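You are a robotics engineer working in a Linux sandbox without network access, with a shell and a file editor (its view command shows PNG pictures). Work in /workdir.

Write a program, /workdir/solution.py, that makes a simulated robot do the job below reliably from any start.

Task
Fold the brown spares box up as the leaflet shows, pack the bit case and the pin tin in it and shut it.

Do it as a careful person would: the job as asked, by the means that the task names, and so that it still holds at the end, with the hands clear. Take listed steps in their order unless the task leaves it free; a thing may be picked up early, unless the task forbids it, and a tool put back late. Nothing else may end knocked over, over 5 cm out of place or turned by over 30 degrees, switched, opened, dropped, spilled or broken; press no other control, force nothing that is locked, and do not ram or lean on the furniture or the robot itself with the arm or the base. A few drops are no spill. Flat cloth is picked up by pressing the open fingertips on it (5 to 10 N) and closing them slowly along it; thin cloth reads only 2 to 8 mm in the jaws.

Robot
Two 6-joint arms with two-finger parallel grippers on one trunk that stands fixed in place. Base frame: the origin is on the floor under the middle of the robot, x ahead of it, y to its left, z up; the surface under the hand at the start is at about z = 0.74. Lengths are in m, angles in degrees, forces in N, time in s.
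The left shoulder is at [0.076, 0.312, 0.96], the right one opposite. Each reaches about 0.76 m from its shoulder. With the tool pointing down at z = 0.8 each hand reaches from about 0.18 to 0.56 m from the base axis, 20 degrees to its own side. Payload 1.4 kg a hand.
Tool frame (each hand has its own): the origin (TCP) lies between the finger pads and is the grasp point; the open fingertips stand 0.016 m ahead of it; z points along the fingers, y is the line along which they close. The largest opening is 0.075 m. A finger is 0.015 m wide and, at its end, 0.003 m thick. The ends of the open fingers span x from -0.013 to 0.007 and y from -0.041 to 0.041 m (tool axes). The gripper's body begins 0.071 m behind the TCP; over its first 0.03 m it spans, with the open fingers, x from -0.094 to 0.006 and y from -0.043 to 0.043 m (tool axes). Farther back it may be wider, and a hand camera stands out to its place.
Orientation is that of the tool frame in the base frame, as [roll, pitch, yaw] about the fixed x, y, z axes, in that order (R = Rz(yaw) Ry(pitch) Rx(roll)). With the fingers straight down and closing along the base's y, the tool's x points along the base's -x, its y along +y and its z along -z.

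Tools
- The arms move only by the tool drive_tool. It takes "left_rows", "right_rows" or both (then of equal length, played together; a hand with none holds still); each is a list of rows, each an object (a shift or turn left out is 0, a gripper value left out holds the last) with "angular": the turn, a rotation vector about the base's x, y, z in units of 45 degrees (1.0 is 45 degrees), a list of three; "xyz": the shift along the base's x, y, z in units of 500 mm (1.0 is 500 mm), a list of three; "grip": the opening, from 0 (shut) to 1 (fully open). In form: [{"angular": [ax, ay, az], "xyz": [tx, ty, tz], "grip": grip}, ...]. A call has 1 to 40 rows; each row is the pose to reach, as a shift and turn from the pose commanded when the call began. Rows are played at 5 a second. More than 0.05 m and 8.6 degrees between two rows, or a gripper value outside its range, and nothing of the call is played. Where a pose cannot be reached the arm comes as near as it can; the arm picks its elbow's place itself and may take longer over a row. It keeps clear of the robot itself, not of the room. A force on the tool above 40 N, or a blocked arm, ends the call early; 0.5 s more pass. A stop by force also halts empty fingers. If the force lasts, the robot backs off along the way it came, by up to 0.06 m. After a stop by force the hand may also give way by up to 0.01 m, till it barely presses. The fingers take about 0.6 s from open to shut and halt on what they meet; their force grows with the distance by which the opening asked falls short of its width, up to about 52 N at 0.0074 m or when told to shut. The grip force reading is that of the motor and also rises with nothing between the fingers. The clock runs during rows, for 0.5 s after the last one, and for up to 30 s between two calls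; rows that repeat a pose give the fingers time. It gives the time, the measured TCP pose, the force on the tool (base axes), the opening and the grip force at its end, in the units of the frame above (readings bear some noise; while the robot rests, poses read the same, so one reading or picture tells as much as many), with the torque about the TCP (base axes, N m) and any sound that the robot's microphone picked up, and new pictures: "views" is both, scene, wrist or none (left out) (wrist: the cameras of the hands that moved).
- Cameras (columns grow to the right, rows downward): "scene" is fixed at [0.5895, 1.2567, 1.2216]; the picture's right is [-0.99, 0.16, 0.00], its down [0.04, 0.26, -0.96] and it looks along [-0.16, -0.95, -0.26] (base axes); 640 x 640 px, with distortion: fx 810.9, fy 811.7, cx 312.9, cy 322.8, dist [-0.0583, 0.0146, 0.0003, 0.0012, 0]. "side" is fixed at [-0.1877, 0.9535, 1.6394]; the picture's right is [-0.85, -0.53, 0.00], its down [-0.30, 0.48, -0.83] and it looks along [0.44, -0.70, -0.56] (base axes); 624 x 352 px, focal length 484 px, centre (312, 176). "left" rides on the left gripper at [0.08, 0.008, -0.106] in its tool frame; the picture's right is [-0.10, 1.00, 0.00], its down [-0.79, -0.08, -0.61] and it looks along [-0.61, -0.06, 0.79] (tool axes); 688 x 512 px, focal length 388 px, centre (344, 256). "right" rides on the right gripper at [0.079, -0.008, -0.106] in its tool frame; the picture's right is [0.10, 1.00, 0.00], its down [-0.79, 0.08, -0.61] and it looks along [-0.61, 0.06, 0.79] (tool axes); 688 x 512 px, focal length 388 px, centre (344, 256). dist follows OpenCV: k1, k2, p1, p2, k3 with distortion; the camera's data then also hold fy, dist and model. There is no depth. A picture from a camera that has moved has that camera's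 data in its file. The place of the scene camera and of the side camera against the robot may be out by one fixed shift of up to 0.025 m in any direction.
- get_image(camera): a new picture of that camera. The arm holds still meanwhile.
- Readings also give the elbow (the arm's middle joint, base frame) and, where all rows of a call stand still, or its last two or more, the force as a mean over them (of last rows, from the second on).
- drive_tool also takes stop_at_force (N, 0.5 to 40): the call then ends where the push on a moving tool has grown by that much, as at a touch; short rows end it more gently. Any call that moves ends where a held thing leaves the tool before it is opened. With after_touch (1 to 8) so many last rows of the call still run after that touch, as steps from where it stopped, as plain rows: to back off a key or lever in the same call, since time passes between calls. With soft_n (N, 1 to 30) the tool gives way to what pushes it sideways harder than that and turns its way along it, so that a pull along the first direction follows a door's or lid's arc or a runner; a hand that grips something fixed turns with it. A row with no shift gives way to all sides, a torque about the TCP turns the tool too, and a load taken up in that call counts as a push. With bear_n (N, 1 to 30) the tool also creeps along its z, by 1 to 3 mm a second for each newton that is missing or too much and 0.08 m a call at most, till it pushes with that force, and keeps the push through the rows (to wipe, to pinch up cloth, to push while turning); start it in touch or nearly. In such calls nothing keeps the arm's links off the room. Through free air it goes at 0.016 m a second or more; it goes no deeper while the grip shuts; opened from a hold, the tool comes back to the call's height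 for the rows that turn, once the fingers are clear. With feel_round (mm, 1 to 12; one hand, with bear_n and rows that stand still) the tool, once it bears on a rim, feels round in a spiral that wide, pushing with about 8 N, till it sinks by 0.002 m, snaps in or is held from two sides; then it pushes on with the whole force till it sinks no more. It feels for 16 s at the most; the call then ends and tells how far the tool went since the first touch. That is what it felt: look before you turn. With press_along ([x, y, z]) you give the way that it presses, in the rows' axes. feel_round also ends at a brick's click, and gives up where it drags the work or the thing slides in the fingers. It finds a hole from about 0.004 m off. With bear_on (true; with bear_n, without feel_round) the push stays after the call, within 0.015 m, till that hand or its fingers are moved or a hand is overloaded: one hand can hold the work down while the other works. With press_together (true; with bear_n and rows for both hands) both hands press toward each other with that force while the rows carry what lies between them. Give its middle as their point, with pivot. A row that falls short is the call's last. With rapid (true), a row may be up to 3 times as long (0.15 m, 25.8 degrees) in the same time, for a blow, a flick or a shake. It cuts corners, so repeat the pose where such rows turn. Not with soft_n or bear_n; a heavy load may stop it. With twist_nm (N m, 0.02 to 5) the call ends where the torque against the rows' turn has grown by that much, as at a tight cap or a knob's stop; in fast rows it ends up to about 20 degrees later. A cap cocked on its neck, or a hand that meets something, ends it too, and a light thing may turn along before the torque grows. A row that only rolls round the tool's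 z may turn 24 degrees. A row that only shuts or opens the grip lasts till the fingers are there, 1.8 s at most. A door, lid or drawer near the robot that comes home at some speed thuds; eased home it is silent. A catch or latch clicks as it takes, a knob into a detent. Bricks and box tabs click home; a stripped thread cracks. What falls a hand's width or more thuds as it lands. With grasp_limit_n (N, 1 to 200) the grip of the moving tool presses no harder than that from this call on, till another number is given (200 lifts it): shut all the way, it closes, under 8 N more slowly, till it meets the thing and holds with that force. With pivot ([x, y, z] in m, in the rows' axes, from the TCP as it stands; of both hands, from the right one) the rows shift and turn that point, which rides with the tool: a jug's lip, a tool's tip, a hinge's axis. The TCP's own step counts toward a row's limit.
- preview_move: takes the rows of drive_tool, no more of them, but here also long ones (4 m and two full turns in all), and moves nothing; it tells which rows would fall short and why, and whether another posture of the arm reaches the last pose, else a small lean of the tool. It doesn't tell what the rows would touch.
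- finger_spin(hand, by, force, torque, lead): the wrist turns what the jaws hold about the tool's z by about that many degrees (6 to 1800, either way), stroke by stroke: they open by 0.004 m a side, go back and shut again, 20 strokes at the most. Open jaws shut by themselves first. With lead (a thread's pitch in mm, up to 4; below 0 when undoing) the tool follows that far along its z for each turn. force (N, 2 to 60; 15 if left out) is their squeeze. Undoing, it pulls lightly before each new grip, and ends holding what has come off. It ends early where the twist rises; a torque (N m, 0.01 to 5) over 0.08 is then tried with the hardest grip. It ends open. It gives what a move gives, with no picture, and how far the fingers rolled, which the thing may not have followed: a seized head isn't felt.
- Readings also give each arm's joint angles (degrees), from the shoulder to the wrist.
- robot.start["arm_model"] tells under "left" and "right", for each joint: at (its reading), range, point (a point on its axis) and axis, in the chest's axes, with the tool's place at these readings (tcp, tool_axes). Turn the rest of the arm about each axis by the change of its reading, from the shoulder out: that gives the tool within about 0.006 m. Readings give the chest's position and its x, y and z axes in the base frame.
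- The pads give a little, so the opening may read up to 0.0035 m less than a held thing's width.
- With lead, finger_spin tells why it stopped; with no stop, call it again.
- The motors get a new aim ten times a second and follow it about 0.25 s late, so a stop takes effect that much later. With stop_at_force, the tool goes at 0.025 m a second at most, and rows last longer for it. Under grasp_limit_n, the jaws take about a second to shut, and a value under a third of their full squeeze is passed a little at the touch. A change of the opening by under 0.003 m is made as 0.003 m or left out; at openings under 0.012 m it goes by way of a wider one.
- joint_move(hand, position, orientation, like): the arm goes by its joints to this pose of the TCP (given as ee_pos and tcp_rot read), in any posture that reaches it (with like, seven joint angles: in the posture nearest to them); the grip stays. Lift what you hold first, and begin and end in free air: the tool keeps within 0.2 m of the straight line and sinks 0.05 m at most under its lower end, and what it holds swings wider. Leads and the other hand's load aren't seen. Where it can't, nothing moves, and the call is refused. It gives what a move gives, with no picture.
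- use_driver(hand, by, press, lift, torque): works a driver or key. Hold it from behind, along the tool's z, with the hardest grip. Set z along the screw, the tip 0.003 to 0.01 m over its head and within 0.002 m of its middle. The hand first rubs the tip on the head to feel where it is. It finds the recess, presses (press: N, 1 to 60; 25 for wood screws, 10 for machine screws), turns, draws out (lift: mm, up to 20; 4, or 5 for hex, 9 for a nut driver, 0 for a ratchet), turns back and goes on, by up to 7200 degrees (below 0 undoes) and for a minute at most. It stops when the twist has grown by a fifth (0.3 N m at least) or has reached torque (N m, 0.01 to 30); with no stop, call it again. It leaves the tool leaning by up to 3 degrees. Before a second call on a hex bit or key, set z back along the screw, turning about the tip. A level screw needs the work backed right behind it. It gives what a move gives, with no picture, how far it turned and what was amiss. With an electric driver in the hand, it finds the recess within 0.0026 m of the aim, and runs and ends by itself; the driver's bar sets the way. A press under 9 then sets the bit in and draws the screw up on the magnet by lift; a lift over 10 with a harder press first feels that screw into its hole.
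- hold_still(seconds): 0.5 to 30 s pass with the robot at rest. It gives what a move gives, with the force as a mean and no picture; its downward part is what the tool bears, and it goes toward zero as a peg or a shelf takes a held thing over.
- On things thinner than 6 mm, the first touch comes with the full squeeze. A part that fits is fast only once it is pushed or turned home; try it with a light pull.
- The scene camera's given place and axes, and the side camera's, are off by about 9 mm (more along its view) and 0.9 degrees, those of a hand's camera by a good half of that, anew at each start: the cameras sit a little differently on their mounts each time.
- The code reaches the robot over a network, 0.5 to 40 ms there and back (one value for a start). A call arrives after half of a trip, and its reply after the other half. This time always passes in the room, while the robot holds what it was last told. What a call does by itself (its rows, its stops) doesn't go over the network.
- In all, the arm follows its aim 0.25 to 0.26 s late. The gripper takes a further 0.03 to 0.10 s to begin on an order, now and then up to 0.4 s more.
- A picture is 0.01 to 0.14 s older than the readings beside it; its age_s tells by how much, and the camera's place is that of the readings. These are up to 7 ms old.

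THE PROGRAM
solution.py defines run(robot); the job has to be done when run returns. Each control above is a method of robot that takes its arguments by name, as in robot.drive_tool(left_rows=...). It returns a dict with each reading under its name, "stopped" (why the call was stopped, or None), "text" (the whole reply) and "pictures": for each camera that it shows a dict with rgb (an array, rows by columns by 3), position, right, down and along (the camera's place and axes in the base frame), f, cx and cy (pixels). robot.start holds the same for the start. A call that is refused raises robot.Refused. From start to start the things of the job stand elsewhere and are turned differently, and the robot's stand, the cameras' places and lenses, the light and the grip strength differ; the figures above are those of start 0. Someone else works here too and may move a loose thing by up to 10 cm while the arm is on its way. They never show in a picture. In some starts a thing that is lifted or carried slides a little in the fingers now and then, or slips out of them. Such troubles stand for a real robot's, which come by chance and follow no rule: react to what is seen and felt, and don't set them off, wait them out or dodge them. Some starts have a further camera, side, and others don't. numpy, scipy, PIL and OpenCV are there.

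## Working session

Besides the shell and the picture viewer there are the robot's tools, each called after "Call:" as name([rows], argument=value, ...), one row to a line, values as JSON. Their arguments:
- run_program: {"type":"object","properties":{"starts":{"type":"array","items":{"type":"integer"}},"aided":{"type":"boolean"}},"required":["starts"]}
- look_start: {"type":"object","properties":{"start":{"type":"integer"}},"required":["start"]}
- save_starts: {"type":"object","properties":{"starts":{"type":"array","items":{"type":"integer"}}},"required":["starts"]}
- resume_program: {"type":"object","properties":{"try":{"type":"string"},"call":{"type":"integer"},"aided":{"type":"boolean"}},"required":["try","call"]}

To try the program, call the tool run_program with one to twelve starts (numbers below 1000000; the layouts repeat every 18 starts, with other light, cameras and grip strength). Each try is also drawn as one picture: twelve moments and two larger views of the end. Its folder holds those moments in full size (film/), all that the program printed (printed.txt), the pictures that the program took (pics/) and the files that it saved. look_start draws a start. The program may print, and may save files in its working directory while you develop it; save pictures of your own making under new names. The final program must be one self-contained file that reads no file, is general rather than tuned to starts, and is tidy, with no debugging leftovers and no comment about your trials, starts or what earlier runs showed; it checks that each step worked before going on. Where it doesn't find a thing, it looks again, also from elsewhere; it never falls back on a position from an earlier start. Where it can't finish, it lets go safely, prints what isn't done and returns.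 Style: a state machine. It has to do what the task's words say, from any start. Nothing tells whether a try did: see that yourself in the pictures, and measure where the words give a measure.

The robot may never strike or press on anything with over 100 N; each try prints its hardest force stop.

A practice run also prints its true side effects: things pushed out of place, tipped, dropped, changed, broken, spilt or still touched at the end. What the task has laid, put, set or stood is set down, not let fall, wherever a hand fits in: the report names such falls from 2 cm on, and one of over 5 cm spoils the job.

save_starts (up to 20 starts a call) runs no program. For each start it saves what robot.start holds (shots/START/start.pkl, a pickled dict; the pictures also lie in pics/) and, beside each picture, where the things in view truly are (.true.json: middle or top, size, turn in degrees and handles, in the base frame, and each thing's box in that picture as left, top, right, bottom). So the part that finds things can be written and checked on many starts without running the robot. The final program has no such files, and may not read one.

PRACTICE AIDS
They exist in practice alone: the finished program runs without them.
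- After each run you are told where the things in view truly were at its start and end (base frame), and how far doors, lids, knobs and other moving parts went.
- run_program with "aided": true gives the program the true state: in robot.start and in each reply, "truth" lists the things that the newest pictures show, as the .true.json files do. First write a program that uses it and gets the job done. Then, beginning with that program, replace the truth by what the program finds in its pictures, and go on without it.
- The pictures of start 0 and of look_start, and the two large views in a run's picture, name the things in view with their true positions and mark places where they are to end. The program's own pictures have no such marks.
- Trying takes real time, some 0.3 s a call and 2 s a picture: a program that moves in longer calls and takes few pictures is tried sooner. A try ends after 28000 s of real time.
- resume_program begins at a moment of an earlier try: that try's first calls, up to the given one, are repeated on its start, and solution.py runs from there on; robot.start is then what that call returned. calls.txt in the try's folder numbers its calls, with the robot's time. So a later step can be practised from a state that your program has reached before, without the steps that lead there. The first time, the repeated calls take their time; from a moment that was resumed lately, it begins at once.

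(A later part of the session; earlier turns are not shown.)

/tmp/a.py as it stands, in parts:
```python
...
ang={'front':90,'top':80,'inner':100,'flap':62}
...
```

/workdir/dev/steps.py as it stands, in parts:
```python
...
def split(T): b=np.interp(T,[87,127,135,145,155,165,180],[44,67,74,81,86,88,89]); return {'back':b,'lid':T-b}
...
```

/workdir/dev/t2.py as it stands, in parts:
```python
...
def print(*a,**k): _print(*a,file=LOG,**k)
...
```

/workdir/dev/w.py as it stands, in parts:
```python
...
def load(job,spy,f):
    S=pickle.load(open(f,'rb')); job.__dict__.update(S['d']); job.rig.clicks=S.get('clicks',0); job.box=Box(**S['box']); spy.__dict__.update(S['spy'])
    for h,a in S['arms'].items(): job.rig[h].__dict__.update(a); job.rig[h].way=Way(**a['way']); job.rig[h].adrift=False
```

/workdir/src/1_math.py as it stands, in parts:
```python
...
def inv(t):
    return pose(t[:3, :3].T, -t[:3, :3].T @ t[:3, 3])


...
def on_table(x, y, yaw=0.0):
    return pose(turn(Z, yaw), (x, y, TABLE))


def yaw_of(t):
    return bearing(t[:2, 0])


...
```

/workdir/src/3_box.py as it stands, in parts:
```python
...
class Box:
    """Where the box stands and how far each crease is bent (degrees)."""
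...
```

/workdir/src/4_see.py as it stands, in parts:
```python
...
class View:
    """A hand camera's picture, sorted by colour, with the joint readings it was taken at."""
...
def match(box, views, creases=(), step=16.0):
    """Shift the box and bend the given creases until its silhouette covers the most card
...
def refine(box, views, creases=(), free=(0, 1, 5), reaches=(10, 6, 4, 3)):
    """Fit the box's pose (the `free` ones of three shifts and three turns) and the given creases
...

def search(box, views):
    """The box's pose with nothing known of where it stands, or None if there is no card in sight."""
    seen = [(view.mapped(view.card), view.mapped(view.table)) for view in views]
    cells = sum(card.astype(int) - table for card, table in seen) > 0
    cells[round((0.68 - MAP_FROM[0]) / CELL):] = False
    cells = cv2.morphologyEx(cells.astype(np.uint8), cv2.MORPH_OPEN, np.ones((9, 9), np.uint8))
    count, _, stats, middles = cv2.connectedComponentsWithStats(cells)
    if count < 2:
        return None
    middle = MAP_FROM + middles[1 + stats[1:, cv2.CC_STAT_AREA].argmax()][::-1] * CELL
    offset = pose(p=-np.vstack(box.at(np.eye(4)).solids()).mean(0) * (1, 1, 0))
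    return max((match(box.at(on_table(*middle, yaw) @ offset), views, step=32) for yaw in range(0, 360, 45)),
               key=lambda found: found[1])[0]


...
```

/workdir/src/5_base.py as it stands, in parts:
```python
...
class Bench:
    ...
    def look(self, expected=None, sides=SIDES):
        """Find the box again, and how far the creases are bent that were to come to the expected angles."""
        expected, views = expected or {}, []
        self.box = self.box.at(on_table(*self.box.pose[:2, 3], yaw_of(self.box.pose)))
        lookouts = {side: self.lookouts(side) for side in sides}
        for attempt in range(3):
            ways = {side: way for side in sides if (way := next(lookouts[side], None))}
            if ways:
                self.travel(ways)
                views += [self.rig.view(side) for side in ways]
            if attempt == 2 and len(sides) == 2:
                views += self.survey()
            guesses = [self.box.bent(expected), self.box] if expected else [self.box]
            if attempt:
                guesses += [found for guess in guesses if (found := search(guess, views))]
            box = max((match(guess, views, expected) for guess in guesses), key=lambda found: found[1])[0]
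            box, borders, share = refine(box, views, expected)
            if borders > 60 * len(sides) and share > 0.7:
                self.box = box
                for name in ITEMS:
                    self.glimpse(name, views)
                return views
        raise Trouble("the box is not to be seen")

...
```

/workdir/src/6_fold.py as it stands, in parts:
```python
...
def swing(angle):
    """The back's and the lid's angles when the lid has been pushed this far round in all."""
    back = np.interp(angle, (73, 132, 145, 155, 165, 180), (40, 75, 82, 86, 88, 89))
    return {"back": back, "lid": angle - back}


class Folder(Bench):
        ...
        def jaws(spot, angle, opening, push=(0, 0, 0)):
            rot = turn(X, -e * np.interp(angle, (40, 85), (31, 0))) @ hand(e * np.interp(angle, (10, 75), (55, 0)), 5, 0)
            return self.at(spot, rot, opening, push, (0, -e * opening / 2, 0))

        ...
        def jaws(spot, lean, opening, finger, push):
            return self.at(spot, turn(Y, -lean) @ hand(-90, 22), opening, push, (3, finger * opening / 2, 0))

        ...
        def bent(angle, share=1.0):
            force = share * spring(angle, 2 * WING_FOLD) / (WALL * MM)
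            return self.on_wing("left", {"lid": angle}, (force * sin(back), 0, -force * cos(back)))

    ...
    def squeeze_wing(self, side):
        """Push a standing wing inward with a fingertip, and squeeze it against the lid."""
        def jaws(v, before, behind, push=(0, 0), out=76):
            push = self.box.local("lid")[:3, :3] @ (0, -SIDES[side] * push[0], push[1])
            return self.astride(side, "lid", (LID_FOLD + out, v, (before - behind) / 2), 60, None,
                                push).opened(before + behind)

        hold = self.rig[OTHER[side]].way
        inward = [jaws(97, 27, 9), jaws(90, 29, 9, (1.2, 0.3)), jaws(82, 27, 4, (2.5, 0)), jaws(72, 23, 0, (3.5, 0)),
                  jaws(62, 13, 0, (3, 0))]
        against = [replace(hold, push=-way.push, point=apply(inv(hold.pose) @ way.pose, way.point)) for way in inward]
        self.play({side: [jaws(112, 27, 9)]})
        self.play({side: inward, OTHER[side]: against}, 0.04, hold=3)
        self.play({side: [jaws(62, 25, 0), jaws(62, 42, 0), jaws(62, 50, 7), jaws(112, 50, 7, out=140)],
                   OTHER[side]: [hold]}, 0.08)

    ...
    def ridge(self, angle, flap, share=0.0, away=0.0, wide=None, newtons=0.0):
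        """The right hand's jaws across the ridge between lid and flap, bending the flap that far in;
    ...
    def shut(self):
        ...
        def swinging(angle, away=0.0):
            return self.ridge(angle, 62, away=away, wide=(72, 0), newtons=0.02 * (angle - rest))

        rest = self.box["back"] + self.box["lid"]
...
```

```bash
cd /workdir; cat src/7_pack.py src/8_job.py; cat dev/go.sh dev/mk.sh dev/w.py dev/t2.py dev/cfg.py
```

```text
# ---------------------------------------------------------------- packing

SLOTS = {"bit case": -35, "pin tin": 37}                  # v of each item's place in the box
HOMES = {"left": (0.35, 0.34), "right": (0.35, -0.11)}    # where each hand has things best in reach
PACKING_LEANS = (15, 7, 22, 29)                           # those that keep the hand off lid and front
HOVER, LOW, HIGH = 70, 14, 53                             # heights of looking, carrying and passing the walls, mm


def raised(where, mm):
    return pose(p=Z * mm * MM) @ where


def holding(where, lean):
    """The open jaws across an item."""
    return touch(where, (0, 0, 3.5 + 7 * sin(lean)), hand(0, lean), WIDE - 3)


class Packer(Bench):
    """The moves that fetch the items, park them and put them in the box. A plan is
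    the hand to use, its waypoints from hovering over the item on, and the skill to use them."""

    def packed(self, name):
        if name not in self.items:
            return False
        u, v, _ = apply(inv(self.box.pose), item_solid(name, self.items[name])).T / MM
        v = v * np.sign(SLOTS[name])
        return self.latched and -54 < u.min() and u.max() < 58 and -8 < v.min() and v.max() < 81

    def in_the_way(self, name, zone):
        return name in self.items and (footprint([item_solid(name, self.items[name])]) & zone).any()

    def hands_for(self, name):
        return sorted(SIDES, key=lambda side: np.linalg.norm(self.items[name][:2, 3] - self.rig[side].points[0, :2]))

    def clear(self, name, poses, height):
        """Whether the item can pass through these poses at this height (mm)."""
        solids = self.box.solids() + [item_solid(other, self.items[other]) for other in self.items if other != name]
        blocked = footprint([solid for solid in solids if solid[:, 2].max() > TABLE + (height - 4) * MM])
        blocked = (distance_to(blocked) < 0.008) | (self.room < 0.008)
        blocked &= distance_to(footprint([item_solid(name, poses[0])])) > 0.008
        swept = [item_solid(name, blend(a, b, s)) for a, b in zip(poses, poses[1:]) for s in np.linspace(0, 1, 12)]
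        return not (footprint(swept) & blocked).any()

    def grips(self, side, where, leans, avoid):
        """An item's poses, either way round, and the leans in which this hand can take it."""
        for lean, flip in product(leans, (0, 180)):
            way = holding(where @ pose(turn(Z, flip)), lean)
            if self.fits(side, [way, way.up(HOVER)], avoid):
                yield where @ pose(turn(Z, flip)), lean

    def plan_packing(self, name):
        avoid = self.obstacles(name)
        for side in self.hands_for(name):
            slot, over, beside = (self.box.pose @ pose(p=np.array(spot) * MM) for spot in
                                  ((0, SLOTS[name], CARD), (-8, SLOTS[name], HIGH), (10, SIDES[side] * 155, 0)))
            for where, lean in self.grips(side, self.items[name], PACKING_LEANS, avoid):
                if np.abs(apply(inv(self.box.pose), where[:3, 3])[:2]).max() < SIDE_FOLD * MM:
                    route = [raised(where, HIGH)]
                else:
                    height = LOW if self.clear(name, [where, beside], LOW) else HIGH
                    route = [raised(where, height), raised(beside, height), raised(beside, HIGH)]
                ways = [holding(stop, lean) for stop in (*route, over, raised(slot, 32), slot)]
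                narrow = [way.opened(ITEMS[name][1]) for way in ways]
                if self.fits(side, narrow[:-2], avoid) and self.fits(side, narrow[-3:]):
                    return side, [holding(where, lean).up(HOVER), holding(where, lean), *ways], self.carry
        return self.plan_parking(name, footprint([]))

    def plan_parking(self, name, zone):
        """Take the item as near to a hand's home as can be, outside the zone: carried, or else towed."""
        avoid, start = self.obstacles(name), self.items[name]
        others = [item_solid(other, self.items[other]) for other in self.items if other != name]
        space = np.min([distance_to(footprint(self.box.solids() + others)), distance_to(zone) + 0.02, self.room], 0)
        for side in self.hands_for(name):
            spots = np.array(list(product(np.arange(0.23, 0.58, 0.02), np.arange(-0.45, 0.55, 0.02))))
            spots = spots[(look_up(space, spots) > 0.065) & (SIDES[side] * (spots[:, 1] - self.box.pose[1, 3]) > 0)]
            spots = sorted(spots, key=lambda spot: np.linalg.norm(spot - HOMES[side]))
            for where, lean in self.grips(side, start, (15, 5, 27, 38), avoid):
                for spot, turned in product(spots[:25], (0, 40, -40, 80, -80)):
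                    end = on_table(*spot, self.rig[side].facing(spot) + turned)
                    ways = [holding(where, lean).up(HOVER)] + [holding(stop, lean) for stop in
                                                               (where, raised(where, LOW), raised(end, LOW), end)]
                    if (self.fits(side, [holding(end, 15).up(HOVER), holding(end, 15)], avoid)
                            and self.clear(name, [where, end], LOW) and self.fits(side, ways[2:], avoid)):
                        return side, ways, self.carry
            ends = (on_table(*spot, yaw_of(start)) for spot in spots if np.linalg.norm(spot - start[:2, 3]) > 0.03)
            ends = islice((end for end in ends if self.clear(name, [start, end], 0)), 25)
            for end in sorted(ends, key=lambda end: not any(self.grips(side, end, PACKING_LEANS[:2], avoid))):
                facing = self.rig[side].facing(start[:3, 3])
                for lean, turned, aside in product((20, 32, 42), (0, 60, -60), (0, 35, -35)):
                    rot = hand(facing + turned, lean, facing + aside)
                    a, b = (touch(pose(p=stop[:3, 3]), (0, 0, ITEMS[name][2] + 2), rot) for stop in (start, end))
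                    ways = [a.up(HOVER).opened(WIDE), a, b, b.up(HOVER).opened(WIDE)]
                    if self.fits(side, [a]) and self.fits(side, ways, avoid):
                        return side, ways, self.tow
        raise Trouble(f"no way to take the {name}")

    def sight(self, name, side):
        """Note the item from where the hand is, or forget it if it isn't there."""
        if self.note_item(name, [self.rig.view(side)]) > 16:
            self.items.pop(name)
            raise Trouble(f"the {name} is not where it was")

    def move(self, name, plan):
        """Hover over the item until a picture from there bears the plan out, and follow that."""
        side, ways, _ = plan()
        for _ in range(4):
            hover = ways[0]
            self.park(OTHER[side])
            self.travel({side: hover})
            self.sight(name, side)
            side, ways, skill = plan()
            distance, angle = gap(hover.pose, ways[0].pose)
            if distance < 0.012 and angle < 12:
                skill(name, side, ways)
                return self.sight(name, side)
        raise Trouble(f"no steady view of the {name}")

    def carry(self, name, side, ways):
        width, arm = ITEMS[name][1], self.rig[side]
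        self.play({side: ways[:2]}, 0.12)
        self.play({side: [ways[1].opened(width - 16)]}, hold=0.8, grasp_limit_n=30)
        held = arm.opening
        try:
            for way in ways[2:]:
                if abs(arm.opening - width) > 6:
                    raise Trouble(f"the {name} is not in the jaws")
                self.play({side: [way.opened(width - 16)]}, 0.1 if way is ways[-1] else 0.14, carrying=True)
        except Trouble:
            self.items.pop(name)
            if arm.opening > width - 6:
                self.set_down(side)
            raise
        loose = ways[-1].opened(held + 10)
        self.play({side: [loose, loose, loose.up(25), loose.up(HOVER).opened(held + 20)]}, grasp_limit_n=FULL_GRIP)

    def set_down(self, side):
        """Lower what the hand holds until it rests on something."""
        self.rig.relax(side)
        way = self.rig[side].way
        way = way.opened(way.opening - 16).up(min(0, (TABLE + 0.021 - way.pose[2, 3]) / MM))
        self.play({side: [way]}, 0.03, carrying=True, stop_at_force=8)

    def tow(self, name, side, ways):
        _, a, b, away = ways
        self.haul({side: (a, b)}, 8)
        self.play({side: [away]}, 0.12)

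    def find(self, name):
        """Look for an item: over the whole table, then from close by at each part of it."""
        if self.note_item(name, self.survey()) < 30:
            return
        for side, spot in product(SIDES, product((0.3, 0.58), (0.12, 0.36))):
            target = np.array(spot) * (1, SIDES[side])
            way = viewpoint(target, self.rig[side].facing(target), 0.5 * target[0] - 0.05, 0.36)
            if self.fits(side, [way], self.obstacles()):
                self.park(OTHER[side])
                self.travel({side: way})
                if self.note_item(name, [self.rig.view(side)]) < 30:
                    return


# ---------------------------------------------------------------- the state machine

WORK_ROOM = np.array([(0.2, 0.3), (0.5, 0.35), (0.56, 0.27), (0.48, -0.07), (0.39, -0.115), (0.26, -0.085)])   # for the hands


@dataclass
class State:
    """A step of the job: whether it is done, how to do it, and the angles it is to leave."""
    name: str
    done: bool
    action: Callable
    angles: dict = field(default_factory=dict)
    tries: int = 4


def stages(where, goal):
    """The poses by way of which the box goes to the goal: a long turn is made there, in parts."""
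    turned = wrap(yaw_of(goal) - yaw_of(where))
    if abs(turned) < 50:
        return [goal]
    parts = int(abs(turned) / 55) + 1
    return [on_table(*goal[:2, 3], yaw_of(where) + turned * i / parts)
            for i in range(int(gap(where, goal)[0] < 0.025), parts + 1)]


class Job(Folder, Packer):
    failed = False   # whether the last state ran into trouble

    def swept(self, poses):
        """The table map's cells that the box needs to pass through these poses."""
        return distance_to(footprint([solid for a, b in zip(poses, poses[1:]) for s in np.linspace(0, 1, 12)
                                      for solid in self.box.at(blend(a, b, s)).solids()])) < 0.012

    def placing(self, folding):
        """The states that bring the box to its place and keep the items out of its and the hands' way."""
        goal = LID_PLACE if self.latched else TRAY_PLACE
        distance, angle = gap(self.box.pose, goal)
        slack = 0.4 if self.failed else 1 if folding else 2
        placed = distance < 0.014 * slack and angle < 4 * slack
        poses = [self.box.pose] + ([self.box.pose] if placed else stages(self.box.pose, goal))
        room = footprint([WORK_ROOM] if folding else [])
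        for name in ITEMS:
            yield State(f"move the {name} out of the way",
                        self.packed(name) or not self.in_the_way(name, self.swept(poses[:2]) | room & placed),
                        partial(self.move, name, partial(self.plan_parking, name, self.swept(poses) | room)), tries=8)
        yield State("put the box in place", placed,
                    self.slide if self.latched else partial(self.drag, poses[1]), tries=14)

    def states(self):
        """All states in the leaflet's order."""
        yield State("find the blank", self.calibrated, self.calibrate, tries=3)
        if not self.calibrated:
            return
        box, lid = self.box, {name: self.box[name] for name in ("back", "lid")}
        shut, folding = box["back"] + box["lid"] > 170, box["flap"] < 45
        if not shut:
            for name in ITEMS:
                yield State(f"find the {name}", name in self.items, partial(self.find, name), tries=8)
            yield from self.placing(folding)
        if not self.latched:
            for side in SIDES:
                name = side + " side"
                yield State(f"lift the {name}", box[name] > 9, partial(self.lift_side, side), {name: 18}, 7)
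                yield State(f"fold the {name} up", box[name] > 55, partial(self.fold_side, side), {name: 77})
            for side in SIDES:
                ends = [end for end in ("back", "front") if box[f"{side} {end} ear"] < 65]
                yield State(f"fold the {side} ears in", not ends and box[side + " side"] > 69,
                            partial(self.fold_ears, side, ends),
                            {side + " side": 78, side + " front ear": 88, side + " back ear": 88})
            yield State("fold the front up", box["front"] > 30, self.raise_front, {"front": 45})
        yield State("roll the front over until its tabs click", self.latched, self.roll_front,
                    {"front": 88, "top": 85, "inner": 95, "left side": 88, "right side": 88})
        yield State("fold the back up", box["back"] > 32, self.raise_back, {"back": 44, "lid": 1})
        yield State("crease the lid", box["lid"] > 20, self.crease_lid, {**lid, "lid": 31})
        for side in SIDES:
            name = side + " wing"
            yield State(f"fold the {name} in", box[name] > 70, partial(self.fold_wing, side), {**lid, name: 89})
        yield State("fold the flap in", not folding, self.fold_flap, {**lid, "flap": 61})
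        for name in ITEMS:
            yield State(f"pack the {name}", shut or self.packed(name),
                        partial(self.move, name, partial(self.plan_packing, name)), tries=8)
        yield State("shut the lid", shut, self.shut, {**swing(180), "flap": 87})

    def back_off(self, side):
        """Stop pushing, let go and draw the hand away."""
        self.rig.relax(side)
        arm = self.rig[side]
        way = arm.way.opened(min(WIDE, arm.opening + 16))
        self.play({side: [way]}, hold=0.6, grasp_limit_n=FULL_GRIP)
        homeward = way.moved(pose(p=turn(Z, arm.facing(way.pose[:3, 3])) @ X * -0.03))
        for path in ([way.back(35), way.back(35).up(40)], [way.back(35)], [way.up(50)], [homeward.up(35)]):
            if way.pose[2, 3] < TABLE + 0.22 and self.fits(side, path, leeway=0):
                return self.play({side: path}, 0.08)

    def attempt(self, action, *arguments):
        """Run an action. Gives whether it went through; if not, the hands are left free."""
        try:
            action(*arguments)
            return True
        except Trouble as trouble:
            print("  trouble:", trouble)
        for side in SIDES:
            with suppress(Trouble):
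                self.back_off(side)
        return False

    def run(self):
        tries = Counter()
        while state := next((state for state in self.states() if not state.done), None):
            tries[state.name] += 1
            if tries[state.name] > state.tries:
                break
            print(state.name)
            self.failed = not self.attempt(state.action)
            if self.calibrated and not any(self.attempt(self.look, state.angles) for _ in range(2)):
                break
        self.attempt(self.park, *SIDES)
        undone = [state.name for state in self.states() if not state.done]
        print("Not done: " + "; ".join(undone) if undone else "The box is folded, packed and shut.")


def run(robot):
    Job(robot).run()
# usage: go.sh STOP MAXT [run state-call]
cd /workdir; R=None; [ -n "$3" ] && R="'$(ls -d /workdir/runs/$3*|tail -1)/state$4.pkl'"
echo "VERBOSE=${V:-True}; STOP='$1'; MAXT=$2; RESUME=$R" > dev/cfg.py; sh dev/mk.sh dev/w.py dev/cfg.py dev/t2.py $X
cd /workdir; cat src/[1-9]_*.py "$@" > solution.py

# ======== dev wrapper
import pickle, os, time
np.set_printoptions(linewidth=200,suppress=True,precision=1)
class Spy:
    NAMES={'front':'front wall','top':'wall top','inner':'inner wall','back':'back wall','flap':'lid flap','left wing':'left lid wing','right wing':'right lid wing'}
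    def __init__(s,robot): s.r=robot; s.n=0; s.truth={}; s.start=robot.start; s.Refused=robot.Refused; s.t=0; s.off=None; s.seen={}; s.tr(robot.start)
    def tr(s,o):
        s.t=o.get('t',s.t)
        for t in o.get('truth') or []: s.truth[t['name'].replace('brown spares box','B')]=t
    def __getattr__(s,k):
        f=getattr(s.r,k)
        def g(**a):
            o=f(**a); s.n+=1; s.tr(o); s.last=o
            if k=='drive_tool':
                extra=[l for l in o['text'].split('\n') if not l.startswith(('t:','left_','right_','chest','head p','left joints allow','right joints allow','stops so far','stopped in'))]
                if extra or o['stopped']: print(f'  #{s.n} >>',o['stopped'],extra)
            return o
        return g
    def ang(s,n): return s.truth.get('B '+s.NAMES.get(n,n),{}).get('now',0)
    def pose(s,n='B'):
        b=s.truth[n]; T=on_table(*b['centre'][:2],b['yaw']+90*(n=='B'))
        return T if s.off is None else s.off@T
    def changes(s):
        o=' '.join(''.join(w[0] for w in k[2:].split())+'=%.0f'%t['now'] for k,t in sorted(s.truth.items()) if 'now' in t and abs(t['now']-s.seen.get(k,0))>=1.5)
        s.seen.update({k:t['now'] for k,t in s.truth.items() if 'now' in t and abs(t['now']-s.seen.get(k,0))>=1.5}); return o
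    def boxerr(s,B):
        if 'B' not in s.truth: return ''
        d=inv(B)@s.pose(); return 'box[%.0f %.0f %.0f]'%(*(d[:2,3]*1000),yaw_of(d))+(' t%s'%s.truth['B']['tilt'] if s.truth['B']['tilt'] else '')
def short(n): return ''.join(w[0] for w in n.split()) if ' ' in n else n
def spy_on(job,spy):
    rig=job.rig; play0=Rig.play; keep=[]
    def play(paths,*a,**k):
        try: return play0(rig,paths,*a,**k)
        finally:
            if job.box is not None and job.calibrated:
                o=[]
                for h in paths:
                    A=rig[h]; T=inv(job.box.pose)@A.tool
                    if T[2,3]<.17 and (VERBOSE or A.way.push.any()): o.append(f"{h[0]} {apply(T,A.way.point)*1000} F{np.round(job.box.pose[:3,:3].T@spy.last[h+'_force']).astype(int)} w{A.opening:.1f}/{spy.last[h+'_gripper_force']:.0f}")
                c=spy.changes()
                if o or c: print(f'  #{spy.n}',*o,c,spy.boxerr(job.box.pose))
    job.play=rig.play=play
    def view(side):
        v=Rig.view(rig,side); p=spy.last['pictures'][side]
        pickle.dump(dict(pic={k:p[k] for k in('rgb','f','cx','cy')},eye=v.eye,q=v.q,side=side,truth=spy.truth,off=spy.off,box=job.box and (job.box.pose,job.box.angles)),open(f'view{spy.n:03d}.pkl','wb')); return v
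    rig.view=view
    def look(expected=None,*a,**k):
        spy.looks=spy.__dict__.get("looks",0)+1
        r=type(job).look(job,expected,*a,**k); b=job.box
        print(f'  #{spy.n} t={spy.t:.0f} saw {b.pose[:2,3]*1000} {yaw_of(b.pose):.1f}',spy.boxerr(b.pose),' '.join(f'{short(n)}={b[n]:.0f}/{spy.ang(n):.0f}' for n in expected or ()),spy.changes()); return r
    job.look=look
def save(job,spy):
    d={k:v for k,v in job.__dict__.items() if k not in('rig','play','look','box','states','attempt')}
    arms={h:{**a.__dict__,'way':a.way.__dict__} for h,a in job.rig.arms.items()}
    pickle.dump(dict(d=d,arms=arms,box=job.box and job.box.__dict__,clicks=job.rig.clicks,spy={k:getattr(spy,k) for k in('n','truth','off','seen')}),open(f'state{spy.n}.pkl','wb'))
def load(job,spy,f):
    S=pickle.load(open(f,'rb')); job.__dict__.update(S['d']); job.rig.clicks=S.get('clicks',0); job.box=Box(**S['box']); spy.__dict__.update(S['spy'])
    for h,a in S['arms'].items(): job.rig[h].__dict__.update(a); job.rig[h].way=Way(**a['way']); job.rig[h].adrift=False
_print=print; LOG=open('log.txt','w',buffering=1)
def print(*a,**k): _print(*a,file=LOG,**k)
class Stop(Exception): pass
_refine=refine
def refine(*a,**k):
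    r=_refine(*a,**k)
    if 'free' not in k: print('   refine',r[1],round(r[2],2))
    return r
_ls=least_squares
def least_squares(*a,**k):
    r=_ls(*a,**k); n=len(r.fun)-27; print('cal rms',r.fun[:n].std().round(2),n//6,np.degrees(r.x[9:15]),np.degrees(r.x[21:])); return r
def run(robot):
    spy=Spy(robot)
    if RESUME: spy.start=pickle.load(open('/workdir/shots/1/start.pkl','rb'))
    job=Job(spy); spy_on(job,spy); t0=time.time()
    if RESUME: load(job,spy,RESUME)
    def states():
        if job.calibrated and spy.off is None and 'B' in spy.truth: spy.off=job.box.pose@inv(spy.pose()); print('off',(job.box.pose-inv(spy.off)@job.box.pose)[:2,3]*1000,round(yaw_of(spy.off),1))
        if job.calibrated: save(job,spy)
        for st in Job.states(job):
            if not st.done and spy.__dict__.get('shown')!=spy.n:
                spy.shown=spy.n
                print(f'== #{spy.n} t={spy.t:.0f} real={time.time()-t0:.0f}',*[f'{short(n)} {w[:2,3]*1000}'+(f' err{(inv(spy.pose(n))@w)[:2,3]*1000} {(yaw_of(inv(spy.pose(n))@w)+90)%180-90:.0f}' if n in spy.truth else '') for n,w in job.items.items()])
                if STOP and re.search(STOP,st.name): raise Stop()
                again=spy.__dict__.get('prev')==st.name and not st.name.startswith(('put','move','pack')); spy.prev=st.name
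                spy.troubles=spy.__dict__.get('troubles',0)+again
                if spy.troubles>=MAXT: raise Stop()
            yield st
    job.states=states
    def attempt(action,*a):
        ok=Job.attempt(job,action,*a); spy.troubles=getattr(spy,'troubles',0)+(not ok) if 'troubles' in spy.__dict__ else int(not ok)
        if spy.troubles>=MAXT: raise Stop()
        return ok
    job.attempt=attempt
    try: job.run()
    except Stop: pass
    _print('calls',spy.n,'real',round(time.time()-t0),'troubles',spy.__dict__.get('troubles'),open('log.txt').read().split('\n')[-2][:200])
VERBOSE=True; STOP=''; MAXT=1; RESUME='/workdir/runs/075_start12/state248.pkl'
```

```bash
cd /workdir; python3 - <<'E'
p='src/6_fold.py'; s=open(p).read()
s=s.replace("""jaws(72, 23, 0, (3.5, 0)),
                  jaws(62, 13, 0, (3, 0))]""","""jaws(72, 23, 0, (3.5, 0)),
                  jaws(64, 16, 0, (4, 0)), jaws(58, 10, 0, (4, 0))]""")
s=s.replace("[jaws(62, 25, 0), jaws(62, 42, 0), jaws(62, 50, 7), jaws(112, 50, 7, out=140)]","[jaws(60, 25, 0), jaws(62, 42, 0), jaws(62, 50, 7), jaws(112, 50, 7, out=140)]")
s=s.replace("""            return self.ridge(angle, 62, away=away, wide=(72, 0), newtons=0.02 * (angle - rest))
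""","""            wide = 72, np.interp(angle, (75, 130), (12, 0))
            return self.ridge(angle, 62, away=away, wide=wide, newtons=0.02 * (angle - rest))
""")
open(p,'w').write(s)
E
V=True sh dev/go.sh '' 1 086 357
```

```text
(no output)
```

Call:
resume_program(try="086_start12", call=357, aided=true)

```text
start 12: the program ran to its end; ended at 769 s after 16 calls; force stops 0; side effects: none; picture: runs/087_start12/film.png
truly, at the start (base frame, m): brown spares box middle [0.295, 0.058, 0.741], turned -96.0 degrees; bit case middle [0.466, -0.145, 0.749], turned 157.0 degrees; brown spares box inside top [0.297, 0.058, 0.743], turned -96.0 degrees; pin tin middle [0.35, 0.321, 0.749], turned 86.0 degrees; box leaflet middle [0.427, -0.424, 0.873], turned -83.0 degrees; brown spares box left side middle [0.307, 0.17, 0.741], turned to 0.0 degrees (shut 90.0, open 0.0); brown spares box left back ear middle [0.389, 0.162, 0.741], turned to 0.0 degrees (shut 90.0, open 0.0); brown spares box left front ear middle [0.222, 0.179, 0.741], turned to -0.0 degrees (shut 90.0, open 0.0); brown spares box left lid wing middle [0.469, 0.143, 0.741], turned to 0.0 degrees (shut 90.0, open 0.0); brown spares box back wall middle [0.378, 0.049, 0.741], turned to -0.0 degrees (shut 90.0, open 0.0); brown spares box front wall middle [0.212, 0.066, 0.741], turned to -0.0 degrees (shut 90.0, open 0.0); brown spares box lid middle [0.456, 0.041, 0.741], turned to -0.0 degrees (shut 90.0, open 0.0); brown spares box wall top middle [0.188, 0.069, 0.741], turned to -0.0 degrees (shut 90.0, open 0.0); brown spares box inner wall middle [0.163, 0.072, 0.741], turned to 0.0 degrees (shut 90.0, open 0.0); brown spares box lid flap middle [0.529, 0.034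, 0.741], turned to 0.0 degrees (shut 90.0, open 0.0); brown spares box right side middle [0.284, -0.055, 0.741], turned to 0.0 degrees (shut 90.0, open 0.0)
truly, at the end (base frame, m): brown spares box middle [0.334, 0.11, 0.741], turned -82.0 degrees; bit case middle [0.338, 0.078, 0.752], turned -171.0 degrees; brown spares box inside top [0.335, 0.11, 0.743], turned -82.0 degrees; pin tin middle [0.334, 0.149, 0.752], turned 8.0 degrees; box leaflet middle [0.428, -0.425, 0.873], turned -83.0 degrees; brown spares box left side middle [0.32, 0.201, 0.763], turned to 89.4 degrees (shut 90.0, open 0.0); brown spares box left lid wing middle [0.326, 0.197, 0.767], turned to 87.4 degrees (shut 90.0, open 0.0); brown spares box wall top middle [0.276, 0.101, 0.785], turned to 75.8 degrees (shut 90.0, open 0.0); brown spares box lid middle [0.341, 0.111, 0.783], turned to 94.3 degrees (shut 90.0, open 0.0); brown spares box inner wall middle [0.28, 0.102, 0.765], turned to 102.9 degrees (shut 90.0, open 0.0); brown spares box front wall middle [0.273, 0.101, 0.763], turned to 89.5 degrees (shut 90.0, open 0.0); brown spares box lid flap middle [0.284, 0.102, 0.764], turned to 85.3 degrees (shut 90.0, open 0.0); brown spares box back wall middle [0.396, 0.119, 0.763], turned to 87.3 degrees (shut 90.0, open 0.0); brown spares box right lid wing middle [0.351, 0.025, 0.767], turned to 91.3 degrees (shut 90.0, open 0.0); brown spares box right side middle [0.347, 0.019, 0.763], turned to 89.4 degrees (shut 90.0, open 0.0)
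truly, parts that move: brown spares box left side turns from 90 (shut) to 0 (open) degrees: 0 at the start, 0 to 89.4 on the way, 89.4 at the end; brown spares box left back ear turns from 90 (shut) to 0 (open) degrees: 0 at the start, 0 to 91.4 on the way, 89.9 at the end; brown spares box left front ear turns from 90 (shut) to 0 (open) degrees: -0 at the start, -0 to 89.6 on the way, 89.6 at the end; brown spares box left lid wing turns from 90 (shut) to 0 (open) degrees: 0 at the start, -0.2 to 148.3 on the way, 87.4 at the end; brown spares box back wall turns from 90 (shut) to 0 (open) degrees: -0 at the start, -0 to 90.6 on the way, 87.3 at the end; brown spares box front wall turns from 90 (shut) to 0 (open) degrees: -0 at the start, -0 to 89.9 on the way, 89.5 at the end; brown spares box lid turns from 90 (shut) to 0 (open) degrees: -0 at the start, -0 to 94.3 on the way, 94.3 at the end; brown spares box wall top turns from 90 (shut) to 0 (open) degrees: -0 at the start, -0 to 77.1 on the way, 75.8 at the end
calls 373 real 60 troubles 0 The box is folded, packed and shut.
```

```bash
cd /workdir; cat $(ls -d runs/*|tail -1)/log.txt | cut -c1-170
```

```text
== #357 t=724 real=0 bc [347.   71.3] err[-1.8  2.9] 1 pt [341.1 143.4] err[1.2 0.2] -0
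shut the lid
  #358 l [-57.8  79.1 107.1] F[1 0 0] w3.5/0  box[-0 -1 0]
  #360 l [-57.5  80.4  54.4] F[-1  0  1] w3.5/0 r [150.   -3.9 111.3] F[-1 -1 -1] w74.5/0  box[-0 -1 0]
  #361 l [-58.2  83.7  43.9] F[ 1  0 14] w3.9/3  box[-1 -1 0]
  #362 r [  0.6  -5.8 102. ] F[2 1 0] w74.5/0 l=53 box[-1 -1 0]
  #363 l [-61.  117.1  85.9] F[-1  0 -1] w3.5/0 r [-5.2 -5.8 97.8] F[1 1 1] w74.5/0 bw=89 l=56 box[-1 -1 0]
  #364 l [82.  -4.6 33.4] F[-1  0  0] w0.0/42 r [-12.1  -5.8  90.2] F[2 0 2] w74.5/0 bw=91 l=60 box[-1 -1 0]
  #365 l [67.6 -2.5 31.5] F[ 1 -1 -1] w0.0/41 r [-15.9  -5.8  93.7] F[-2  0  0] w40.6/0 bw=86 l=63 lf=68 box[-8 -0 -1]
  #366 r [-23.4  -7.5  70.8] F[-3  0  2] w32.0/1 l [63.9 -3.  32. ] F[2 0 0] w0.0/42 l=82 lf=106 rbe=89 box[-4 -0 -1]
  #367 r [-29.7  -6.4  46.3] F[1 1 3] w55.4/0 l [63.1 -3.4 33.4] F[-1  1  0] w0.0/42 bw=88 l=93 lf=87 rbe=91 rs=89 box[-8 -0 -1]
  #368 l [76.2 -4.1 33.7] F[-2  1  1] w0.0/41  box[-8 -0 -1]
  #369 l [ 76.1  -3.9 101.4] F[ 0  0 -2] w0.0/41 r [-29.2  -6.4 117.6] F[ 0 -1  0] w55.0/0  box[-8 -0 -1]
  #370 llw=87 box[-8 -0 -1]
   refine 186 0.97
  #372 t=762 saw [337.9 103.5] 6.6 box[-5 0 -0] back=109/87 lid=69/94 flap=85/85 
The box is folded, packed and shut.
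```

View /workdir/runs/087_start12/film.png

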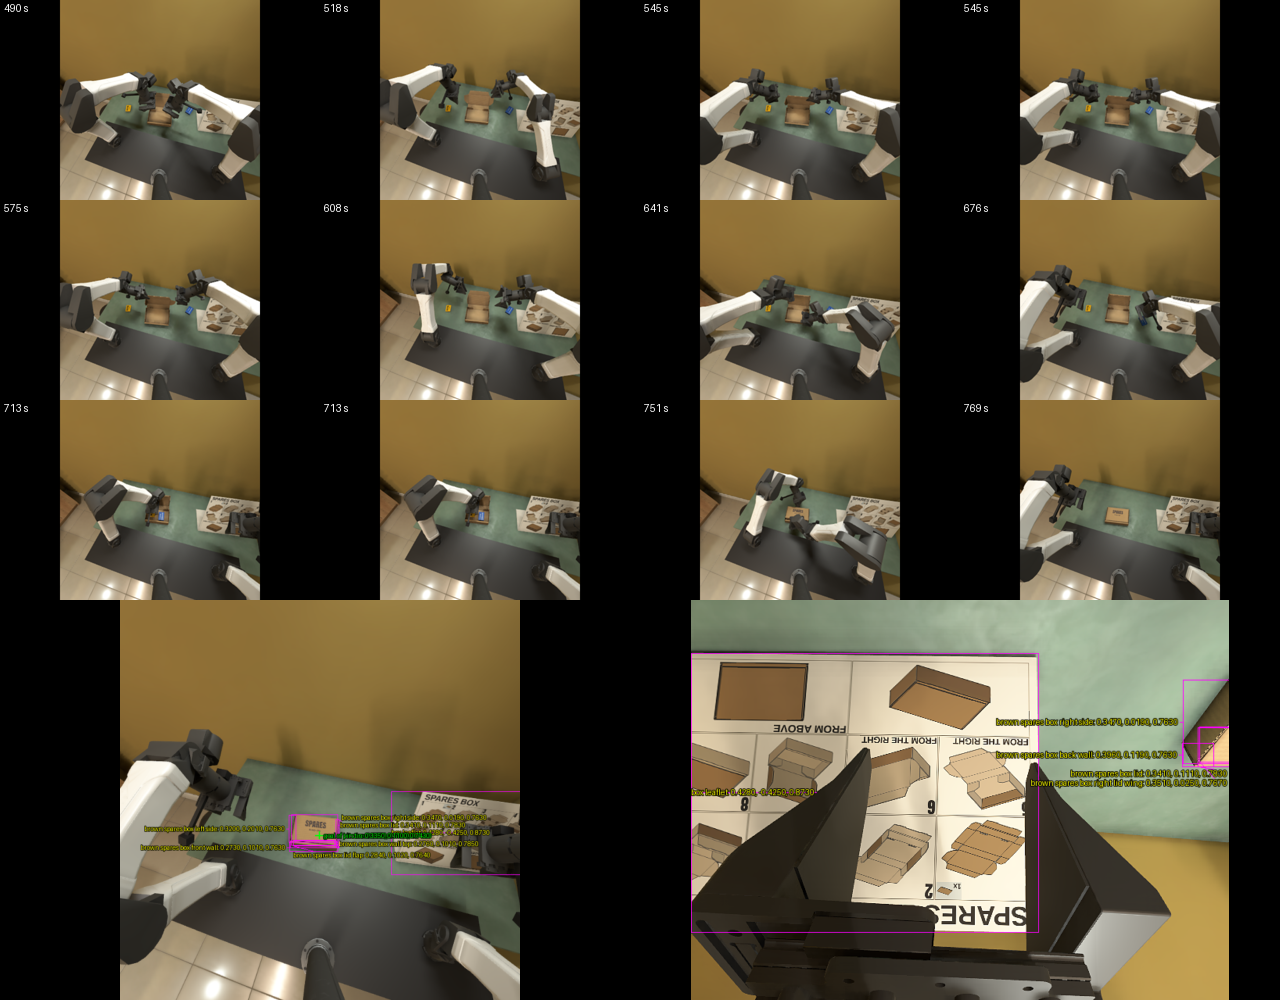

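```bash
cd /workdir; nproc; cat /tmp/o.py; for r in $(ls -d runs/0[6-8]*); do echo $r $(grep -c saw $r/log.txt 2>/dev/null) $(ls $r/view*.pkl 2>/dev/null | wc -l); done; cat runs/086*/log.txt | grep -v '^  #[0-9]* [lr] ' | cut -c1-150
```

```text
2
import sys; A=sys.argv[1:]; __name__='x'; exec(open('/tmp/a.py').read())
run=glob.glob(f'/workdir/runs/{A[0]}*')[0]; S=pickle.load(open(f'{run}/state{A[1]}.pkl','rb'))
for h,a in S['arms'].items(): J.rig[h].__dict__.update(a)
box=Box(**S['box']); ims=[]
for n in A[2:]:
    d=json.load(open(f'{run}/pics/{n}.json')); d=d.get('camera',d) if isinstance(d.get('camera'),dict) else d
    rgb=cv2.imread(f'{run}/pics/{n}.png')[...,::-1]; pic={**d,'rgb':rgb}; arm=J.rig[n.split('_')[1]]
    v=View(pic,arm,arm.read_joints(camera_pose(pic)@inv(arm.mount))); im=rgb[...,::-1].copy()
    for p in v.project(box.edges()[0]): cv2.circle(im,tuple(int(x) for x in p),1,(255,0,255),-1)
    T=arm.fk(v.q+arm.offsets)
    for p in v.project(Way(T,35).hull()[124:]): cv2.circle(im,tuple(int(x) for x in p),2,(0,255,0),-1)
    ims.append(im)
cv2.imwrite('/tmp/v.png',np.hstack(ims))
runs/060_start1 0
runs/061_start0 20
runs/061_start11 13
runs/061_start12 5
runs/062_start12 16 74
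runs/063_start12 0 0
runs/064_start12 9 31
runs/065_start12 3 8
runs/066_start12 1 2
runs/067_start12 0
runs/068_start12 3 6
runs/069_start12 3 6
runs/070_start12 0
runs/071_start12 0
runs/072_start12 7 19
runs/073_start12 4 12
runs/074_start12 2 6
runs/075_start12 10 28
runs/076_start12 4 14
runs/077_start12 2 7
runs/078_start12 0
runs/079_start12 6 21
runs/080_start12 1 4
runs/081_start12 7 22
runs/082_start12 1 4
runs/083_start12 3 9
runs/084_start12 0 1
runs/085_start12 0 0
runs/086_start12 7 24
runs/087_start12 1 3
== #248 t=490 real=0 bc [ 457.7 -151.6] err[ 1.3 -3.6] -1 pt [345.6 370.2] err[-1.4  1.6] -0
put the box in place
   refine 348 0.98
  #259 t=514 saw [339.4 107.3] 7.4 box[0 -0 -0]  
== #259 t=514 real=25 bc [ 457.7 -151.6] err[ 1.3 -3.6] -1 pt [345.6 370.2] err[-1.4  1.6] -0
fold the left wing in
  #264 bw=44 l=30 box[-9 -4 -0] t25
   refine 341 0.99
  #277 t=562 saw [340.  106.6] 7.8 box[-0 0 1] back=42/43 lid=31/31 lw=92/85 
== #277 t=562 real=122 bc [ 455.8 -151.6] err[ 3.  -2.9] -1 pt [345.6 370.2] err[-1.4  1.6] -0
fold the right wing in
   refine 337 1.0
  #295 t=610 saw [342.3 106.4] 7.8 box[-1 -0 1] back=43/44 lid=31/30 rw=91/93 
== #295 t=610 real=232 bc [ 456.1 -150.7] err[ 3.1 -3.7] -1 pt [345.6 370.2] err[-1.4  1.6] -0
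fold the flap in
  #304 l=32 box[-1 -1 0] t11
  #306 bw=41 l=33 lf=62 box[1 -1 0]
   refine 362 0.97
  #312 t=646 saw [341.4 104.3] 7.4 box[-1 -0 -0] back=40/41 lid=34/33 flap=65/62 
== #312 t=646 real=296 bc [ 459.5 -152.5] err[-0.7 -3.6] -1 pt [345.6 370.2] err[-1.4  1.6] -0
pack the bit case
   refine 373 0.94
  #325 t=670 saw [339.9 103.9] 7.2 box[1 0 0]  
== #325 t=670 real=323 bc [ 347.3 -104.3] err[-1.3 -2.7] -0 pt [345.6 370.2] err[-1.4  1.6] -0
pack the bit case
   refine 352 0.91
  #341 t=694 saw [341.5 103.4] 6.6 box[-1 1 1]  
== #341 t=694 real=352 bc [346.1  72.7] err[-1.   1.3] 1 pt [345.6 370.2] err[-1.4  1.6] -0
pack the pin tin
   refine 348 0.99
  #357 t=724 saw [340.7 104.7] 7.2 box[-0 -1 0]  
== #357 t=724 real=383 bc [347.   71.3] err[-1.8  2.9] 1 pt [341.1 143.4] err[1.2 0.2] -0
shut the lid
  trouble: the right hand cannot reach
```

```bash
cd /workdir; cat /tmp/a.py; cp /tmp/a.py dev/a.py; cp /tmp/o.py dev/o.py
cat > dev/looks.py <<'E'
# offline evaluation of look(): python3 dev/looks.py runglob...
import sys,glob,pickle,re,os,time
src=''.join(open(f).read() for f in sorted(glob.glob('/workdir/src/[1-9]_*.py'))); exec(src)
NAMES={'front':'front wall','top':'wall top','inner':'inner wall','back':'back wall','flap':'lid flap','left wing':'left lid wing','right wing':'right lid wing'}
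class FA:
    def __init__(s,e): s.e=e
    def eye(s,q): return s.e
def short(n): return ''.join(w[0] for w in n.split()) if ' ' in n else n
def cases(pats):
  for run in sorted(sum((glob.glob(f'/workdir/runs/{p}*') for p in pats),[])):
    if not os.path.exists(run+'/log.txt'): continue
    last=None
    for l in open(run+'/log.txt'):
        if l[0] not in ' =' and not l.startswith(('cal','off')): last=l.strip()
        m=re.match(r'  #(\d+) t=\d+ saw',l)
        if not m: continue
        n=int(m.group(1)); ds=[]
        while os.path.exists(f'{run}/view{n:03d}.pkl') and len(ds)<2: ds.insert(0,pickle.load(open(f'{run}/view{n:03d}.pkl','rb'))); n-=1
        if len(ds)<2 or ds[-1]['off'] is None: continue
        box=Box(*ds[0]['box']); lid={k:box[k] for k in('back','lid')}
        side='left' if 'left' in last else 'right'
        exp={} 
        if last.startswith('lift'): exp={side+' side':18}
        elif 'side up' in last: exp={side+' side':77}
        elif 'ears' in last: exp={side+' side':78,side+' front ear':88,side+' back ear':88}
        elif 'front up' in last: exp={'front':45}
        elif 'roll' in last: exp={"front": 88, "top": 85, "inner": 95, "left side": 88, "right side": 88}
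        elif 'back up' in last: exp={'back':44,'lid':1}
        elif 'crease' in last: exp={**lid,'lid':31}
        elif 'wing' in last: exp={**lid,side+' wing':89}
        elif 'flap' in last: exp={**lid,'flap':61}
        elif 'shut' in last: exp={**swing(180),'flap':87}
        yield run[14:17],m.group(1),last,box,exp,ds
def truthof(ds):
    T=ds[-1]['truth']; b=T['B']; return ds[-1]['off']@on_table(*b['centre'][:2],b['yaw']+90),lambda n:T.get('B '+NAMES.get(n,n),{}).get('now',0)
if __name__=='__main__':
  for run,n,last,box,exp,ds in cases(sys.argv[1:]):
    views=[View(d['pic'],FA(d['eye']),d['q']) for d in ds]; P,ang=truthof(ds); t0=time.time()
    b,borders,share=fitted([box.bent(exp),box] if exp else [box],views,exp)
    d=inv(b.pose)@P; bad=max([abs(b[k]-ang(k)) for k in exp if k not in('top','inner')]+[0])
    print(run,n,last[:22].ljust(22),'[%.0f %.0f %.0f]'%(*(d[:2,3]*1000),yaw_of(d)),borders,round(share,2),' '.join(f'{short(k)}={b[k]:.0f}/{ang(k):.0f}' for k in exp),'%.1fs'%(time.time()-t0),'<<<<'*int(bad>7))
E
python3 - <<'E'
p='/workdir/src/4_see.py'; s=open(p).read()
s=s.replace('''def search(box, views):''','''def fitted(guesses, views, creases):
    """The best of the guesses, matched and refined."""
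    box = max((match(guess, views, creases) for guess in guesses), key=lambda found: found[1])[0]
    return refine(box, views, creases)


def search(box, views):''')
open(p,'w').write(s)
p='/workdir/src/5_base.py'; s=open(p).read()
s=s.replace('''            box = max((match(guess, views, expected) for guess in guesses), key=lambda found: found[1])[0]
            box, borders, share = refine(box, views, expected)
''','''            box, borders, share = fitted(guesses, views, expected)
''')
open(p,'w').write(s)
E
python3 dev/looks.py 06 07 08 > /tmp/l0.txt; wc -l /tmp/l0.txt; grep '<<<' /tmp/l0.txt; awk '{print $NF}' /tmp/l0.txt | sort | uniq -c
```

```text
import sys; sys.argv=['x','q']
exec(open('/workdir/dev/dry2.py').read())
r=R(); r.start=pickle.load(open('/workdir/shots/12/start.pkl','rb')); J=Job(r)
ang={'front':90,'top':80,'inner':100,'flap':62}
for s in SIDES: ang.update({s+' side':89,s+' front ear':90,s+' back ear':90,s+' wing':92})
def dense(box,names=None):
    P=[]
    for n,f in box.frames().items():
        if names and n not in names: continue
        o=np.array(PANELS[n][3],np.float32); g=np.array(list(product(np.arange(o[:,0].min(),o[:,0].max(),3),np.arange(o[:,1].min(),o[:,1].max(),3))))
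        g=[p for p in g if cv2.pointPolygonTest(o,tuple(map(float,p)),False)>=0]; P+= [apply(f,both_faces(g)),apply(f,RIMS[n][0])]
    return cKDTree(np.vstack(P))
def fine(w):
    P=list(product(np.linspace(-94,6,21),np.linspace(-43,43,18),(-71,-101)))
    for b in np.linspace(0,87,30):
        t=3+min(.38*b,25); P+=[(x,e*(w.opening/2+y),16-b) for e in(1,-1) for y in(0,t/2,t) for x in np.linspace(-9-min(.7*b,45),5,9)]
    return np.vstack([apply(w.pose,np.array(P)*MM),w.hull()])
def deck(w):
    p=w.hull(); return np.maximum(p[:,0]-PLATFORM[0],p[:,2]-PLATFORM[1]).min()*1e3
if __name__=='__main__':
  for where in (on_table(.335,.085,7),on_table(.323,.084,5)):
    J.box=Box(where).bent(ang); LID=['lid','flap','left wing','right wing']
    trees={a:dense(J.box.bent(swing(a)),LID) for a in (130,140,149)}
    for hd,ln,tw in product((-15,-40,-65),(32,42),(-85,-105,-125)):
        c=J.at((-55,79,47),hand(hd,ln,tw)); print(hd,ln,tw,'m',round(J.rig['left'].ik(c.pose)[1]),'deck',round(deck(c)),[round(t.query(fine(c))[0].min()*1e3) for t in trees.values()],round(cKDTree(c.hull()).query(J.ridge(149,62,wide=(70,0)).hull())[0].min()*1e3))
    for l in(-17,-8,0,8):
        w=J.ridge(73,62,away=18,wide=(70,l)); print(l,[round(J.rig['right'].ik(x.pose)[1]) for x in (w,w.back(30),w.back(60))])
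80 /tmp/l0.txt
064 126 fold the right side up [-1 -1 -0] 432 1.0 rs=86/78 0.1s <<<<
064 160 fold the right ears in [-0 -0 -0] 482 0.99 rs=84/79 rfe=89/90 rbe=87/76 0.2s <<<<
072 241 fold the back up       [-2 0 1] 324 0.93 back=4/7 lid=58/104 0.2s <<<<
074 160 fold the right ears in [0 -0 -0] 501 1.0 rs=77/68 rfe=35/31 rbe=95/96 0.4s <<<<
075 267 fold the wings in      [0 -0 -0] 266 0.99 back=41/40 lid=34/34 rw=88/78 0.3s <<<<
079 285 set the wings square   [-1 0 -0] 358 0.99 back=46/44 lid=32/36 rw=95/78 0.5s <<<<
081 333 crease the lid         [-2 -0 -0] 228 0.91 back=59/38 lid=1/31 0.2s <<<<
087 372 shut the lid           [-5 0 -0] 186 0.97 back=109/87 lid=69/94 flap=85/85 0.3s <<<<
     14 0.0s
     35 0.1s
     11 0.2s
      4 0.3s
      4 0.4s
      4 0.5s
      8 <<<<
```

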